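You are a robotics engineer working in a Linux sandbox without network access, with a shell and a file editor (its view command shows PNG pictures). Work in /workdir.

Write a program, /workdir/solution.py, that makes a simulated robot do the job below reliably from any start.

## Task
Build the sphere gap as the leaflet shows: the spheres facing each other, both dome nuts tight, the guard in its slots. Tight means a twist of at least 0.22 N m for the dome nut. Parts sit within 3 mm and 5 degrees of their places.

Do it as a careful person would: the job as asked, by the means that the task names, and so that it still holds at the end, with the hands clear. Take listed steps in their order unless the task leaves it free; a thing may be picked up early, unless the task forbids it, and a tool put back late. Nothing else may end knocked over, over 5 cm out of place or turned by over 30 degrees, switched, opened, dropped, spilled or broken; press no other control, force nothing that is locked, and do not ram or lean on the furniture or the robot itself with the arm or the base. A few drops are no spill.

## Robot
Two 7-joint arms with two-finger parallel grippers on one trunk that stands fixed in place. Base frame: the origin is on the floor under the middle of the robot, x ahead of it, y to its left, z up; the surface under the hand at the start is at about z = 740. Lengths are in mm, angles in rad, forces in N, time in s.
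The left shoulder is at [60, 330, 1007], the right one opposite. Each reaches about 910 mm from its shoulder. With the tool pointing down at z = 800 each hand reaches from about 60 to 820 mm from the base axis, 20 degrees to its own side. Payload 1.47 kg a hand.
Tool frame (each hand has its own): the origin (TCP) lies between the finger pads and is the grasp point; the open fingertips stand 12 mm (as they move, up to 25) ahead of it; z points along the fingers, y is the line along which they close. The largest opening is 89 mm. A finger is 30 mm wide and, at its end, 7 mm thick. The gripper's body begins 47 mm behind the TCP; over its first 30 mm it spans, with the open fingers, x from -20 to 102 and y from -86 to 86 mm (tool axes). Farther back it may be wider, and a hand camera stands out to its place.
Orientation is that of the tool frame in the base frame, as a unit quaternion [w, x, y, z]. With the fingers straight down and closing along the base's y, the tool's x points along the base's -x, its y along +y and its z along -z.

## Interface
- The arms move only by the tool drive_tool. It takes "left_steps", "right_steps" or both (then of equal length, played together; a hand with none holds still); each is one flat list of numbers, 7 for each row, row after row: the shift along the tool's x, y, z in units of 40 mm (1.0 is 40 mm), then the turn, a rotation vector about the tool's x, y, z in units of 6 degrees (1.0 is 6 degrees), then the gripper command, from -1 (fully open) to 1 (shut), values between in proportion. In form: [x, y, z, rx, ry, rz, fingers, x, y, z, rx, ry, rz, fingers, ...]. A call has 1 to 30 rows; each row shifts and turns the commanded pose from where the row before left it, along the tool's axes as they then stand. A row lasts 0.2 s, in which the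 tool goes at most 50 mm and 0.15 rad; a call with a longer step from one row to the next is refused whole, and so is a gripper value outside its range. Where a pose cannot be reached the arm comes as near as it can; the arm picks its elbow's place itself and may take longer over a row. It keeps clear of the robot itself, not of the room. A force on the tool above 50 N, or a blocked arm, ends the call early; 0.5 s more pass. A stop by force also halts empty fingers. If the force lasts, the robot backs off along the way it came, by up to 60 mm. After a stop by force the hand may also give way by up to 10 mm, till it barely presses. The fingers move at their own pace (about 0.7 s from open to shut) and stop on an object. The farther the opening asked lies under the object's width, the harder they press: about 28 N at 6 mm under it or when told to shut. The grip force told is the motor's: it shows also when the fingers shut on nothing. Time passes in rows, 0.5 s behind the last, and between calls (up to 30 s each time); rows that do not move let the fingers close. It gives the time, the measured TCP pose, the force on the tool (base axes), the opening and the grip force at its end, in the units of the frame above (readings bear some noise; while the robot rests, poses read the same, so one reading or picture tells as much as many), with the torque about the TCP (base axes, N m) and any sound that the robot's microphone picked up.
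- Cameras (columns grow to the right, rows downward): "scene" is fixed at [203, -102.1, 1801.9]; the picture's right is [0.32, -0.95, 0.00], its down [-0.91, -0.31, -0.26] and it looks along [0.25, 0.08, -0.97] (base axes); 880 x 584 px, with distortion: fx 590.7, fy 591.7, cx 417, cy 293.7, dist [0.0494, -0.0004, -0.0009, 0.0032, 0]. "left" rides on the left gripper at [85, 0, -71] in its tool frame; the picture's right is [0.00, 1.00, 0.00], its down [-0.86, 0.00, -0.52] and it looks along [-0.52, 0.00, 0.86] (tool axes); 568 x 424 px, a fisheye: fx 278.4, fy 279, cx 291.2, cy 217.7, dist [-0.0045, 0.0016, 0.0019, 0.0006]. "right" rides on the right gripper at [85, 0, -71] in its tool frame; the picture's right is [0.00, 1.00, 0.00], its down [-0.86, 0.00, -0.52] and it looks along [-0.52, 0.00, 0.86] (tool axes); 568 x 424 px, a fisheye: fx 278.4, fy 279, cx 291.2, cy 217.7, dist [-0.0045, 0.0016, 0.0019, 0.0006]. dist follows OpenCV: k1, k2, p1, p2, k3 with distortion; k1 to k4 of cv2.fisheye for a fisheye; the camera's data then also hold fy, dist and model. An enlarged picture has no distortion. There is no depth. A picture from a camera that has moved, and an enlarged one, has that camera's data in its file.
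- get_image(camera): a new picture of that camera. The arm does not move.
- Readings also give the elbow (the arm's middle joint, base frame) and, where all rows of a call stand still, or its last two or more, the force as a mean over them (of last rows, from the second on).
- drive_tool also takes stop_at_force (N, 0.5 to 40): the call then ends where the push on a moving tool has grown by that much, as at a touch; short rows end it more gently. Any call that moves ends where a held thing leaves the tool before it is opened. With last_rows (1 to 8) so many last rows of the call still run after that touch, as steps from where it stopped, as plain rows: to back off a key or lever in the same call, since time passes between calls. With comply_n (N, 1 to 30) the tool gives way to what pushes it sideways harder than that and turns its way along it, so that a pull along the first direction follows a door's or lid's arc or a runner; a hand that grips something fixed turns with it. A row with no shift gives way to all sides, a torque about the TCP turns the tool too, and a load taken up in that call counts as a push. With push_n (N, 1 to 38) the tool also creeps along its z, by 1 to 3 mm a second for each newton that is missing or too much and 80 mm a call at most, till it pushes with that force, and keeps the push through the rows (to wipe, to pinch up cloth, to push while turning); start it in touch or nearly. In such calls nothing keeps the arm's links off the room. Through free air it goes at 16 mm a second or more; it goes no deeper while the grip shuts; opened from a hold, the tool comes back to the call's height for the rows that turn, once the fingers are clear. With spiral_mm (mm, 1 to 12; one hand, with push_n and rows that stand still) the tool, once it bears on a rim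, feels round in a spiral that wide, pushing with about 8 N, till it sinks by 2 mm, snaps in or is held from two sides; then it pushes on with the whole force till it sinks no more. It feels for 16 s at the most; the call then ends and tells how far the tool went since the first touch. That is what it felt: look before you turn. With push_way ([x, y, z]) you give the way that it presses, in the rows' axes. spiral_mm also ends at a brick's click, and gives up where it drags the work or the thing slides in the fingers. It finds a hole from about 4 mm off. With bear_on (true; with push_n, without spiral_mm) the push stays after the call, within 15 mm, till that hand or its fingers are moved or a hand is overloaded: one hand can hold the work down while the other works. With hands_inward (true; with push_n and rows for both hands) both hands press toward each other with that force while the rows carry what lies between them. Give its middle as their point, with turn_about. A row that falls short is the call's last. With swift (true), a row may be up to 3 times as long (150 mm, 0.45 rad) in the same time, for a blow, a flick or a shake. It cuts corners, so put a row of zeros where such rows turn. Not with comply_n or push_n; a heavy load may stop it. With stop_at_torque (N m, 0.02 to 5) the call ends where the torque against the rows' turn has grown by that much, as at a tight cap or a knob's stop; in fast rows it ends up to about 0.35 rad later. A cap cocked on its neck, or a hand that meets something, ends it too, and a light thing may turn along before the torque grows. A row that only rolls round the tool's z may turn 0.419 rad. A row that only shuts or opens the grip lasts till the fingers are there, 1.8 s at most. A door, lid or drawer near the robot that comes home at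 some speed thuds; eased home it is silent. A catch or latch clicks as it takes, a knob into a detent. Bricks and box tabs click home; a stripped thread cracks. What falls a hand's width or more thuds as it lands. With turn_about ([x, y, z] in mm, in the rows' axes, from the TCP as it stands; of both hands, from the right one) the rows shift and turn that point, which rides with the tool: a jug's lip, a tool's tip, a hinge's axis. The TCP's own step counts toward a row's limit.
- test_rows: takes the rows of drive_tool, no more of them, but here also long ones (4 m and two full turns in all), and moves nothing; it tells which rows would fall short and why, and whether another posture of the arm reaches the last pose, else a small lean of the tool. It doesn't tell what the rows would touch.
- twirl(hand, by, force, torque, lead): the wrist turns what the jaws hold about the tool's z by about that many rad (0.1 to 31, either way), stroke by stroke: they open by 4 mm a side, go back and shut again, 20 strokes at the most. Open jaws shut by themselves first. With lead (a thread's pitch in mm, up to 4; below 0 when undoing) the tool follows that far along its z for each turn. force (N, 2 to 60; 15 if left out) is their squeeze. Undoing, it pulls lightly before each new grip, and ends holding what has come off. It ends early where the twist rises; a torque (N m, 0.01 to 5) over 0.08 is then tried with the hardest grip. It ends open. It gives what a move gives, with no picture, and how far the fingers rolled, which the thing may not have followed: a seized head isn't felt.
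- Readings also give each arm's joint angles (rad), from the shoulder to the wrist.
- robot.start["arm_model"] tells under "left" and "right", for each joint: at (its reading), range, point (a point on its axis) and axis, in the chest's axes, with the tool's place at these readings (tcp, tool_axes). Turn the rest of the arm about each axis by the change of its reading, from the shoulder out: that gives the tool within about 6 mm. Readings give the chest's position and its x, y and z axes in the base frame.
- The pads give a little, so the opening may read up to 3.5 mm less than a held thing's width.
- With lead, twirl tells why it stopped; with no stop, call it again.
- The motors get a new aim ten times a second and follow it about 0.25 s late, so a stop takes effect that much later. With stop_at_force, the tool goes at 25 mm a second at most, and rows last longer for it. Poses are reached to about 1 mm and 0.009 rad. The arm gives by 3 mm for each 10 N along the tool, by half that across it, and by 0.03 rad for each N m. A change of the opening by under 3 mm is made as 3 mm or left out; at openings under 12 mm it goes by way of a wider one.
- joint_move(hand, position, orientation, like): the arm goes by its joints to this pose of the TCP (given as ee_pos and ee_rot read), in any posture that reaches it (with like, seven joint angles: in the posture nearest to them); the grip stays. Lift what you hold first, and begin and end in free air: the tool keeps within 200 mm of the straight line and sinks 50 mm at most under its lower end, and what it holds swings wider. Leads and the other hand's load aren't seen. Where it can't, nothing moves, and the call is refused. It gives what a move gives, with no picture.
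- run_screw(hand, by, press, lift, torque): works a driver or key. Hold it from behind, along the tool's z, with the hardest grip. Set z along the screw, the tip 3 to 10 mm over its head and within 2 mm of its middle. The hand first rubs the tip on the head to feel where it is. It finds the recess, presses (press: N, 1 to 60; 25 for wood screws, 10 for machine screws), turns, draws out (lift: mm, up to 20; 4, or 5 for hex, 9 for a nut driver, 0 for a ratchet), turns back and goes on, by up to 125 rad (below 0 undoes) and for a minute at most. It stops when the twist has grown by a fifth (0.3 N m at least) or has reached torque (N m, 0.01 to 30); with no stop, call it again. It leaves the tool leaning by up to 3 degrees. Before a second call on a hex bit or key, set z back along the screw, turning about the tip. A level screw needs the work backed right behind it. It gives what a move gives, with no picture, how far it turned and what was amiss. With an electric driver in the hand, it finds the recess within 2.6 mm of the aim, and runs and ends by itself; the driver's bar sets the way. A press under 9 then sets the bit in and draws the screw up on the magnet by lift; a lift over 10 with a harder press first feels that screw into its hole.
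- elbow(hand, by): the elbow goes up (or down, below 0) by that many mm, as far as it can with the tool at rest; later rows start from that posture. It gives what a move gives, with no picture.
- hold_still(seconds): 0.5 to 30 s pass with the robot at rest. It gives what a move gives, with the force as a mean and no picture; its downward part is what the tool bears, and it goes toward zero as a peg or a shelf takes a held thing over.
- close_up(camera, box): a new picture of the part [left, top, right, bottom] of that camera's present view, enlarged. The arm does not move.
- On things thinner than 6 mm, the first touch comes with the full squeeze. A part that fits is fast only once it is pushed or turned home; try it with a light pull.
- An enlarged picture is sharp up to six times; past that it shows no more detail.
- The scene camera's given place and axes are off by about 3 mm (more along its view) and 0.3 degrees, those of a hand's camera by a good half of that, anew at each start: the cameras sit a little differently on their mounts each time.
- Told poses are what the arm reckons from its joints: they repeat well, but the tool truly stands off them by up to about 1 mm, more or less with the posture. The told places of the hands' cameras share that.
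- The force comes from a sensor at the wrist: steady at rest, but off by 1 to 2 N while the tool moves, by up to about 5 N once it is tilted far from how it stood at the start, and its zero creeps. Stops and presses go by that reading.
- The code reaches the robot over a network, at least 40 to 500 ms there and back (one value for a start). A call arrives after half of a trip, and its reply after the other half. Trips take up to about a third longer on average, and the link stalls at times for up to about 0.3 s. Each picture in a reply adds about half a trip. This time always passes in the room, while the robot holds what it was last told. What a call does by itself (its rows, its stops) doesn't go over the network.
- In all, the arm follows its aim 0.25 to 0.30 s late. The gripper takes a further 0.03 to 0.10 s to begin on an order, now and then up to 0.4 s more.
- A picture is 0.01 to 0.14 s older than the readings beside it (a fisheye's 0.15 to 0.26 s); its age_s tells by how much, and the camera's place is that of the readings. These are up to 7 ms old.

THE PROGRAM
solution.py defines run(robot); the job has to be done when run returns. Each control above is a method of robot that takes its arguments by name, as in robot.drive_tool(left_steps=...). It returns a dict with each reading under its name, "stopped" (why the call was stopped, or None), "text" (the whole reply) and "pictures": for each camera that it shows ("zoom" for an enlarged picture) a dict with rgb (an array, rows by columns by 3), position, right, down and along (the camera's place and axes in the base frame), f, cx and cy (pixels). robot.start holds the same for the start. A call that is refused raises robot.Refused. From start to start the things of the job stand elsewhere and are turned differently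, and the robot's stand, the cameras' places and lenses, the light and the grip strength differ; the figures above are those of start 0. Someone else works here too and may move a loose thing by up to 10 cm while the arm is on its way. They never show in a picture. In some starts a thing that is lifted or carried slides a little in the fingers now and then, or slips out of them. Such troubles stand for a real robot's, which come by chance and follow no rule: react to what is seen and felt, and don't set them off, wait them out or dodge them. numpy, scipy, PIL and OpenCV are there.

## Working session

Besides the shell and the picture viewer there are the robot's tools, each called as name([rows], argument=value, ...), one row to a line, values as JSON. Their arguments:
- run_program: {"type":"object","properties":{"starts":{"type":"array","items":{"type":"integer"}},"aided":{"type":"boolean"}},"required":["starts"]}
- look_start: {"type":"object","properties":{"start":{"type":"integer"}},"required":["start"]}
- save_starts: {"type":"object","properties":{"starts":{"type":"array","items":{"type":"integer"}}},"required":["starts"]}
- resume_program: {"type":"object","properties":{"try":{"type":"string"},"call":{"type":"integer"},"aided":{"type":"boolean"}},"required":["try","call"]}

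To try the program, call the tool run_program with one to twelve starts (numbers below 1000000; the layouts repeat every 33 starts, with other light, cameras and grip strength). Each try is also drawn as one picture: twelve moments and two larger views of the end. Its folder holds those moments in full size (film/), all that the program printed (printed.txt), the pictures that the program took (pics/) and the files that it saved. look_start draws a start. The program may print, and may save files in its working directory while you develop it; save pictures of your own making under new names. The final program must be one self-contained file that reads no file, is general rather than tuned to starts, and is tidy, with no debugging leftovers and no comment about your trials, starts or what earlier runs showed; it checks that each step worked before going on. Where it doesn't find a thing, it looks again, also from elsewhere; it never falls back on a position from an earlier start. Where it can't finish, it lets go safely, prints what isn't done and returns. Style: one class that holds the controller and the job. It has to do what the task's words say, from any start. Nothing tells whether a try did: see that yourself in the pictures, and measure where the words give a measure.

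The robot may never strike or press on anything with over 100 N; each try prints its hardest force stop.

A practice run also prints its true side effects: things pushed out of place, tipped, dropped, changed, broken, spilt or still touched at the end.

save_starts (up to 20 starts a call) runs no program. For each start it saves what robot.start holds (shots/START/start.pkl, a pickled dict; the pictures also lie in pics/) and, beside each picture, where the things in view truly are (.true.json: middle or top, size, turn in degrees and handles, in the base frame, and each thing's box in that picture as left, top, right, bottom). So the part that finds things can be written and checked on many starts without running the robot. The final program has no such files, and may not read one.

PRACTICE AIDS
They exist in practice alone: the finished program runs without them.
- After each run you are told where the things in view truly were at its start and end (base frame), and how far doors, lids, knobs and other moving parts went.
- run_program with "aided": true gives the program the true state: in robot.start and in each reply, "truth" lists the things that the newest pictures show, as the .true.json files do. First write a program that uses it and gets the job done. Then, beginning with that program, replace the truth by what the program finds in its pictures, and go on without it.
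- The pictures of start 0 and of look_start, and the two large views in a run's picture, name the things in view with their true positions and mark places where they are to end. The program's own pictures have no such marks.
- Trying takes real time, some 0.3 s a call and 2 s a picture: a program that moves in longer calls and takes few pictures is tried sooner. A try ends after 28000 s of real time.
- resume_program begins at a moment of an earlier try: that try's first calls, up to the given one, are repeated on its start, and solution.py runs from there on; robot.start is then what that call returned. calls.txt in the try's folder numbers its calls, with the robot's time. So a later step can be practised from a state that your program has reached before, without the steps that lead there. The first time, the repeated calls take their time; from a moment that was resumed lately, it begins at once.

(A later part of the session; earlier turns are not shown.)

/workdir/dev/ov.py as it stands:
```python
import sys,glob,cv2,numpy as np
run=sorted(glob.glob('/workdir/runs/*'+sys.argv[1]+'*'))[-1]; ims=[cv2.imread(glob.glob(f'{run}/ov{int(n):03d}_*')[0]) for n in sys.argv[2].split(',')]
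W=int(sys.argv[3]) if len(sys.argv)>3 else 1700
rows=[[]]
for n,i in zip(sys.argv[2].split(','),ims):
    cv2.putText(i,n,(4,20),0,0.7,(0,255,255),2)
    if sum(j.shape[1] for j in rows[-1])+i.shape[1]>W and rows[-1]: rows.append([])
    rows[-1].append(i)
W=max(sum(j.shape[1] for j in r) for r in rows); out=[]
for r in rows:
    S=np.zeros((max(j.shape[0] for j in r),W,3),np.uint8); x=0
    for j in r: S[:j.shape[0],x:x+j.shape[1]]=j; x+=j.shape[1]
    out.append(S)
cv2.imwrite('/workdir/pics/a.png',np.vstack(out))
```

```bash
cd /workdir; grep -v "  roll" runs/035_start350/log.txt | cut -c1-200 | grep -v "unwound\|glance" | grep "PLAN\|TROUBLE\|pick\|STOP\|sight\|END"
```

```text
  24   29  112 PLAN PARK right electrode[393.3  46.6 766.8] t76 y-36 -> [278.7   3.6 756.2] cost 3.8 care 1.0 w24 open 44 depth 4 tilt 14/11 yaw -32/-80
  35   70  129  pick True width 23.9 [0.5, 0.2, -0.1] 
  39   74  137  sight 2.4 ov004 d[ 1.2 -5.3  0.6] r[-7.4 -1.3  0.3] met 0.41 n2 w 23.9  
  52   92  161 PLAN seat right post[534.   37.8 802. ] t0 y127 -> [439.5 -35.9 756. ] cost 0.3 care 1.0 w24 open 44 depth 8 tilt 0/0 yaw 127/90
  62  107  175  pick True width 23.9 [0.0, 0.1, 0.2] 
  66  110  183  sight 2.5 ov008 d[-1.5 -0.1 -2.5] r[ 1.9 -0.6 -0.2] met 0.46 n2 w 23.9  
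  72  115  191  sight 0.9 ov009 d[ 0.7  0.1 -2.8] r[ 1.3 -0.4  0.1] met 0.50 n2 w 23.9  
  84  129  213 PLAN seat left post[272.1 301.8 802. ] t0 y-134 -> [439.6 114.1 756. ] cost 0.7 care 1.0 w24 open 44 depth 8 tilt 0/0 yaw -134/-90
  94  142  226  pick True width 23.9 [-0.5, 0.0, 0.4] 
  98  147  236  sight 1.4 ov013 d[-0.6 -0.  -3. ] r[-0.4 -0.2  0.1] met 0.47 n2 w 23.9  
 104  152  244  sight 0.7 ov014 d[ 0.3 -0.6 -3.1] r[ 0.3 -0.5  0. ] met 0.48 n2 w 23.9  
 116  167  272 PLAN seat left electrode[316.2 180.2 762.9] t80 y76 -> [439.5 -36.1 867.6] cost 1.8 care 1.0 w24 open 44 depth 9 tilt 5/15 yaw 76/90
 126  189  288  pick True width 23.9 [0.2, 0.2, -0.4] 
 130  195  299  sight 2.3 ov018 d[-0.3  1.8  4. ] r[-4.   0.  -0.2] met 0.52 n2 w 23.6  
 136  199  307  sight 1.4 ov019 d[0.6 0.8 4.4] r[-5.1  0.  -0. ] met 0.61 n2 w 23.6  
 149  219  338 PLAN seat right electrode[278.6  -1.9 756.8] t86 y-80 -> [439.2 113.9 867.5] cost 1.8 care 1.0 w24 open 44 depth 9 tilt 4/1 yaw -80/-90
 159  239  355  pick True width 23.6 [0.0, -0.2, -0.2] 
 163  244  364  sight 2.4 ov023 d[0.8 2.4 7. ] r[-1.1  0.   0.7] met 0.43 n2 w 23.6  
 169  249  372  sight 3.8 ov024 d[0.4 1.9 7. ] r[ 0.6 -0.   0.3] met 0.42 n2 w 23.6  
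 182  269  403 PLAN seat right nut[ 287.8 -141.4  751.9] t0 y130 -> [439.5 -36.1 876.6] cost 1.2 care 1.0 w33 open 53 depth 7 tilt 0/0 yaw 90/91
 192  286  419  pick True width 33.4 [0.5, 0.1, -0.3] 
 196  290  429  sight 0.6 ov028 d[-0.8 -1.  -0.7] r[0.1 0.  0. ] met 0.47 n2 w 33.4  
 202  295  437  sight 1.5 ov029 d[-2.1  1.1 -0.5] r[ 0.2  0.  -0. ] met 0.53 n2 w 33.4  
 270  413  610 PLAN seat right nut[ 270.5 -222.5  751.9] t0 y130 -> [439.2 113.9 876.5] cost 1.6 care 1.0 w33 open 53 depth 7 tilt 0/0 yaw -90/-83
 280  433  630  pick True width 33.8 [0.3, -0.5, 0.0] 
 281  435  632 STOP drive_tool stopped in row 8 (right hand): the held thing left the tool; the commanded pose is now the measured one
 281  435  632 TROUBLE in carry_to the right hand was stopped: stopped in row 8 (right hand): the held thing left the tool; the commanded pose is now the measured one ov033 d[-0.1 -0.1 -0.2] r[-0.  0.
 306  472  693 PLAN seat right nut[ 266.1 -224.8  762.3] t0 y145 -> [439.2 113.9 876.5] cost 1.8 care 1.0 w33 open 53 depth 7 tilt 15/15 yaw 90/97
 309  486  699  pick False width 54.0 [-0.3, 0.0, -0.4] 
 313  492  719 PLAN PARK right nut[ 262.9 -224.5  753.8] t144 y177 -> [ 308.1 -168.1  759.4] cost 4.2 care 1.0 w33 open 53 depth 6 tilt 13/28 yaw -14/-40
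 324  521  741  pick True width 33.4 [-0.3, 0.5, -0.7] 
 328  524  750  sight 3.1 ov038 d[ 1.  -1.2  4.5] r[-0.2 -0.2  0. ] met 0.44 n2 w 33.4  
 342  546  785 PLAN PARK right nut[ 301.4 -160.2  757.2] t106 y141 -> [ 300.4 -146.6  752.5] cost 7.3 care 1.0 w33 open 53 depth 6 tilt 31/45 yaw -39/-79
 353  569  807  pick True width 33.4 [0.0, 0.5, -0.7] 
 355  574  812 STOP drive_tool stopped in row 15 (right hand): the held thing left the tool; the commanded pose is now the measured one
 355  574  812 TROUBLE in carry_to the right hand was stopped: stopped in row 15 (right hand): the held thing left the tool; the commanded pose is now the measured one ov042 d[ 0.1 -0.   0.1] r[0. 0. 
 381  614  877 PLAN seat right nut[ 299.2 -114.5  761. ] t0 y170 -> [439.2 113.9 876.5] cost 0.8 care 1.0 w33 open 53 depth 7 tilt 0/0 yaw 90/97
 384  629  884  pick False width 53.6 [-0.4, -0.3, -0.5] 
 388  634  901 PLAN PARK right nut[ 299.4 -114.7  752.2] t178 y-117 -> [273.7 -90.9 759.5] cost 7.3 care 1.0 w33 open 53 depth 6 tilt 28/43 yaw 95/121
 398  655  917  pick True width 33.8 [0.3, -0.3, -0.2] 
 402  659  926  sight 2.0 ov047 d[0.3 1.2 4.1] r[ 0.  0. -0.] met 0.67 n2 w 33.8  
 415  676  954 PLAN PARK right nut[281.3 -98.9 756.4] t106 y-61 -> [276.5 -75.6 752.5] cost 7.4 care 1.0 w33 open 53 depth 6 tilt 31/45 yaw 119/119
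 425  694  972  pick True width 33.4 [-0.3, -0.2, -0.1] 
 427  699  980 STOP drive_tool stopped in row 13 (right hand): the held thing left the tool; the commanded pose is now the measured one
 427  699  980 TROUBLE in carry_to the right hand was stopped: stopped in row 13 (right hand): the held thing left the tool; the commanded pose is now the measured one ov051 d[-0.4  0.3  0.1] r[ 0.  0
 454  740 1047 PLAN seat right nut[244.  -16.  760.4] t0 y100 -> [439.2 113.9 876.5] cost 0.7 care 1.0 w33 open 53 depth 7 tilt 0/0 yaw -90/-83
 457  758 1056  pick False width 53.6 [-0.4, 0.1, -0.1] 
 461  768 1077 PLAN PARK right nut[244.1 -16.  752.5] t176 y125 -> [288.2  -8.  759.5] cost 6.4 care 1.0 w33 open 53 depth 6 tilt 41/28 yaw -54/-40
 472  793 1099  pick True width 33.8 [-0.5, 0.8, -0.7] 
 476  797 1109  sight 1.9 ov056 d[ 0.8 -0.9  5.8] r[0.2 0.3 0. ] met 0.57 n2 w 33.4  
 491  820 1144 PLAN PARK right nut[278.1  -5.4 756.2] t106 y136 -> [282.5  -5.9 752.5] cost 7.2 care 1.0 w33 open 53 depth 6 tilt 31/45 yaw -44/-59
 502  842 1165  pick True width 33.1 [-0.4, 0.9, -0.7] 
 506  847 1177  sight 1.8 ov060 d[ 0.3 -1.   5.9] r[ 0.1  0.  -0. ] met 0.51 n2 w 33.1  
 520  869 1214 PLAN seat right nut[276.7   5.4 751.9] t0 y-120 -> [439.2 113.9 876.5] cost 1.2 care 1.0 w33 open 53 depth 7 tilt 0/0 yaw -90/-83
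 530  890 1236  pick True width 33.8 [-0.4, 0.3, -0.1] 
 534  895 1246  sight 1.6 ov064 d[-1.1 -0.6 -1.6] r[-0.1 -0.  -0. ] met 0.47 n2 w 33.8  
 540  899 1254  sight 3.8 ov065 d[-2.  -0.3  0.9] r[ 0.  0. -0.] met 0.48 n2 w 33.8  
 617 1035 1434 PLAN seat right guard[ 482.  -197.1  823.8] t0 y54 -> [439.5  39.1 754. ] cost 0.6 care 1.0 w68 open 88 depth 12 tilt 0/0 yaw 54/90
 627 1047 1446  pick True width 68.0 [-0.6, 0.3, -0.2] 
 628 1050 1451 STOP drive_tool stopped in row 10 (right hand): the held thing left the tool; the commanded pose is now the measured one
 628 1050 1451 TROUBLE in carry_to the right hand was stopped: stopped in row 10 (right hand): the held thing left the tool; the commanded pose is now the measured one ov069 d[ 0.3  0.4 -0.2] r[-0.1  
 655 1084 1507 PLAN PARK right guard[611.3  39.5 787.2] t95 y-171 -> [ 479.4 -200.9  740. ] cost 14.8 care 1.0 w68 open 88 depth -10 tilt 21/75 yaw -171/-20
 658 1100 1512 TROUBLE in confirm the guard is not where it was ov071 d[-0.5 -0.1 -0. ] r[ 0.   0.  -0.2] met 0.06 n1
 684 1133 1568 TROUBLE in next_plan no guard can be brought to its seat ov073 d[-0.1  0.1 -1.1] r[-0.3  0.2  0.3] met 0.53 n10
 710 1179 1628 TROUBLE in next_plan no guard can be brought to its seat ov075 d[-0.1 -0.1 -1. ] r[-0.2  0.2  0.2] met 0.51 n10
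 735 1222 1685 TROUBLE in next_plan no guard can be brought to its seat ov077 d[-0.2  0.1 -0.6] r[-0.1  0.2  0.3] met 0.53 n10
 743 1242 1696 END
```

```bash
cd /workdir; python3 dev/ov.py 035_start349 46,47; cp pics/a.png pics/b.png; python3 dev/ov.py 035_start350 70,71,73; grep survey runs/035_start349/log.txt | tail -1 | tr ';' '\n' | grep -v "#"; grep survey runs/035_start350/log.txt | tail -4 | tr ';' '\n' | grep  "guard\|leaf\|holder"; cat dev/t18.py; cat dev/b_model.py | sed -n 120,223p
```

```text
 556  880 1307 survey base[439.6 -61.3 756.6] t0 y90
 leaflet[ 687.3 -120.9  874.6] t29 y-81
 holder[425.9 183.1 760. ] t0 y-85
 guard[ 410.9 -361.4  782. ] t90 y-124
 leaflet[657.5  41.5 873.3] t29 y-89
 holder[433.8 267.4 760. ] t0 y-94
 guard[611.3  39.5 787.2] t95 y-171
 leaflet[657.   41.4 873.9] t29 y-89
 holder[433.9 267.9 760. ] t0 y-94
 guard[535.7 -63.2 780.3] t90 y97
 leaflet[656.6  41.2 873.9] t29 y-89
 holder[433.5 267.4 760. ] t0 y-94
 guard[535.7 -62.9 780.1] t90 y97
 leaflet[656.9  42.3 873.5] t29 y-89
 holder[434.  267.6 760. ] t0 y-94
 guard[535.6 -63.4 780.5] t90 y97
exec(open('t10.py').read().split('for s in SS:')[0].replace("SS=ALL[int(args[0][1])::2] if args[0][0]=='p' else [int(a) for a in args]",''))
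what,seed0,n=args[0],int(args[1]),int(args[2])
def build_until(g,kind):
    for k,c in STEPS.items():
        for i in range(c):
            if k==kind and i==c-1-(g.first and c>1): return
            p=[t for t in g.things if t.kind==k and not t.fixed][0]; p.frame=open_seats(k,g.base,g.things)[0].frame; p.fixed=p.tight=True
RESTS={'post':[(85,0),(85,90),(88,40)],'guard':[(90,90),(90,0)],'nut':[(107,0),(146,0),(180,0)],'electrode':[(86,0)]}
for seed in range(seed0,seed0+n):
    R=np.random.default_rng(seed); s=ALL[R.integers(33)]; g=Fake(pickle.load(open(f'cache/found{s}.pkl','rb'))); g.first=R.random()<.5; build_until(g,what)
    p=[t for t in g.things if t.kind==what and not t.fixed][0]; t,r=RESTS[what][R.integers(len(RESTS[what]))]; home=middle_of(p)
    sc=scenery(g.others(p)+[thing('next bench',g.base.frame,True)])
    while True:
        F=spin('z',R.uniform(0,360))@spin('y',t)@spin('z',r); F=pose(-carry(F,p.shape.middle[None])[0])@F
        F=pose((*(home[:2]+R.normal(size=2)*70),TABLE-carry(F,p.shape.skin)[:,2].min()))@F
        rel=carry(F,p.shape.middle[None])[0]-g.base.frame[:3,3]
        if gaps(p.shape.solids,F,sc)[:-1].min()>2 and -205<rel[0]<200 and abs(rel[1])<330: break
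    p.frame=F; out=f'{seed} L{s} {what}{t}/{r} rel{rel[:2].round()} '; t0=time.time()
    for i in range(6):
        if g.still_to_do()!=what: break
        q=g.np(what)
        if q is None: out+='NO PLAN'; pickle.dump([(t.kind,t.frame,t.fixed) for t in g.things],open(f'cache/fail_{what}{seed}.pkl','wb')); break
        t1=tilt_of(-(q.part.frame@q.grip.tool)[:3,2]); t2=tilt_of(-(q.option.frame@q.grip.tool)[:3,2])
        out+=('' if q.seating else '*')+f'{q.part.kind[0]}{q.hand[0].upper()}{q.cost:.0f}'+(f'({t1:.0f}/{t2:.0f})' if max(t1,t2)>13 else '')+f'w{q.grip.width:.0f}'+('!' if g.care<1 else '')+' '
        q.part.frame=q.option.frame if q.part.kind!='nut' or q.seating or tilt_of(q.option.frame[:3,2])>50 else pose((*q.option.frame[:2,3],740)); q.part.fixed=q.seating; q.part.tight=True
    print(out,'%.0fs'%(time.time()-t0),flush=True)
    weights, rims = [], []
    for side in SIDES:
        seen = ~hidden(model.opaque, inner[:, :3] + 0.5 * inner[:, 3:6], 1e4 * side)
        clear = ~hidden(model.solids, halo - 1e3 * side, 1e4 * side, spacing / 2)
        weights.append(np.r_[seen * np.maximum(inner[:, 3:6] @ side, 0), -0.4 * clear])
        line = seen_edges(model, 1e4 * side)
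        of_paint = edges[line.index, 13].astype(int)
        running = np.cumsum(line.weights / np.bincount(of_paint, line.weights)[of_paint] ** 0.7)
        chosen = np.searchsorted(running, running[-1] * np.arange(0.5, 80) / 80)
        rims.append(np.r_[line.places[chosen], (line.places + line.across)[chosen]])
    return Record(places=np.r_[inner[:, :3], halo].astype(np.float32), weights=np.float32(weights),
                  paints=np.r_[inner[:, 7], outer[:, 13]].astype(int), rims=np.float32(rims))


def shape(pieces, spacing=2.5):
    """A rigid thing: its solids, samples of its surface, its edges and probes of its looks."""
    solids = packed([piece for piece in pieces if piece.role != "mark"])
    opaque = packed([piece for piece in pieces if piece.role in ("solid", "bulk")])
    faces, edges = [], []
    for number, piece in enumerate(pieces):
        skin, rims = facets(piece, spacing)
        paint = list(PAINTS).index(piece.paint)
        if piece.role == "mark":
            rims = rims[rims[:, 2] > piece.middle[2] + piece.half[2] - 1e-6]
            rims[:, 6:12] = np.r_[UP, UP]
        else:
            skin = skin[distance(solids, skin[:, :3] + 0.3 * skin[:, 3:6]) > 0]
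            faces.append(np.c_[skin, np.full((len(skin), 2), (paint, number))])
            rims = rims[distance(solids, rims[:, :3] + 0.2 * (rims[:, 6:9] + rims[:, 9:12])) > 0.05]
        rims[:, 12] *= 0.5 if piece.role == "clear" else 1
        if piece.role != "bulk":
            edges.append(np.c_[rims, np.full((len(rims), 2), (paint, piece.role == "mark"))])
    faces, edges = np.concatenate(faces), np.concatenate(edges)
    cells = np.round(np.c_[faces[:, :3] / (1.4 * spacing), 0.6 * faces[:, 3:6]])
    faces = faces[np.unique(cells, axis=0, return_index=True)[1]]
    sharp = ((edges[:, 6:9] * edges[:, 9:12]).sum(1) < 0.5) | (edges[:, 14] > 0)
    low, high = faces[:, :3].min(0), faces[:, :3].max(0)
    model = Record(solids=solids, opaque=opaque, middle=(low + high) / 2, half=(high - low) / 2,
                   skin=faces[:, :3], paints=faces[:, 7].astype(int), parts=faces[:, 8].astype(int),
                   edges=edges[:, :3], along=edges[:, 3:6], sides=edges[:, 6:12].reshape(-1, 2, 3),
                   weights=edges[:, 12], sharp=sharp, through=edges[:, 14] > 0)
    model.probes = probes(model, faces, edges, spacing)
    cloud = np.r_[model.edges[sharp], model.skin]
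    model.cloud = cloud[np.unique(np.round(cloud / (1.7 * spacing)), axis=0, return_index=True)[1]]
    return model


# ---------------------------------------------------------------- the kit, in mm

# Beside the table's grey: lightness and its spread, the two tints, their spread along and across.
PAINTS = {
    "table": (0.0, 0.25, 0.0, 0.0, 0.025, 0.025),
    "brass": (0.0, 0.5, 0.33, 0.8, 0.3, 0.06),
    "yellow": (0.4, 0.25, 0.19, 0.33, 0.2, 0.04),
    "copper": (0.1, 0.45, 0.56, 0.41, 0.17, 0.04),
    "wood": (0.1, 0.3, 0.41, 0.47, 0.09, 0.025),
    "plate": (-0.35, 0.25, 0.45, 0.18, 0.13, 0.025),
    "glaze": (-0.2, 0.4, 0.3, 0.08, 0.16, 0.03),
    "steel": (0.35, 0.45, 0.06, 0.04, 0.05, 0.025),
    "black": (-0.55, 0.3, 0.06, 0.03, 0.04, 0.025),
    "paper": (0.35, 0.35, 0.1, 0.11, 0.03, 0.02),
    "glass": (0.45, 0.22, -0.04, 0.015, 0.05, 0.03),
}
SOCKET_X, SOCKET_TOP, SLOT_Y, SLOT_TOP = 75.0, 33.2, 32.0, 23.0

SHAPES = {
    "base": shape(
        [block("plate", 120, 54, (0, 14))]
        + [piece for side in (1, -1) for piece in (
            drum("steel", 20, (14, SOCKET_TOP), side * SOCKET_X),
            block("black", side * SOCKET_X + np.array([-8.25, 8.25]), 8.25, (20, SOCKET_TOP), "mark"),
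            block("steel", 45, side * SLOT_Y + np.array([-6.8, 6.8]), (14, SLOT_TOP)),
            drum("steel", 5.5, (14, 15.3), side * 109.5, 44),
            drum("steel", 5.5, (14, 15.3), side * 109.5, -44))]),
    "post": shape(
        [block("steel", 8, 8, (0, 18)), drum("steel", 18, (18, 27)),
         drum("glaze", 13, (27, 92.6), role="bulk"), block("brass", 26, 12, (92.6, 104.3)),
         drum("brass", 10, (104.3, 124), role="bulk")]
        + [drum("glaze", 18.8, (29.2 + 13 * shed, 30.4 + 13 * shed)) for shed in range(5)], 2),
    "electrode": shape(
        [drum("black", 11.8, (-60.8, -29)), drum("steel", 4.8, (-29, 27)),
         drum("steel", 7, (27, 32)), ball("copper", 19.85, (30.1, 69.8))], 2),
    "nut": shape([drum("brass", 16.7, (0.4, 13)), ball("brass", 16, (3.6, 23.8)),
                  drum("brass", 12.7, (0, 1))], 2),
    "guard": shape(
        [block("glass", 40, 34, (141.6, 145.2), "clear"), drum("black", 10.7, (145.5, 167.6))]
        + [piece for side in (1, -1) for piece in (
            block("glass", 40, side * SLOT_Y + np.array([-2, 2]), (0, 141.6), "clear"),
            block("yellow", 40.2, side * SLOT_Y + np.array([-2.2, 2.2]), (20.9, 28)))], 3),
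    "holder": shape(
        [block("wood", 55, 105, (0, 10))]
        + [piece for x in (32, -32) for piece in (
            drum("wood", 21, (10, 32), x, 70), drum("black", 11.5, (20, 32), x, 70, "mark"))]
        + [piece for y in (-74.5, -4.5) for piece in (
            block("wood", 26, (y - 12.5, y + 12.5), (10, 32)),
            block("wood", 12.5, (y - 12.5, y - 6.5), (32, 40)),
            block("wood", 12.5, (y + 6.5, y + 12.5), (32, 40)))], 3),
    "leaflet": shape([block("paper", 210, (0, 3), (0, 304))], 6),
    "next bench": shape([block("table", (-640, -372), (-300, 220), (0, 110))], 12),
    "open fingers": shape(
        [piece for side in (1, -1) for piece in (
            block("black", 14.6, side * 48.5 + np.array([-4.0, 4.0]), (-25, 11.1)),
            block("black", 15, side * 48.5 + np.array([-4.5, 4.5]), (-26, -16), "bulk"))], 1.5),
}
```

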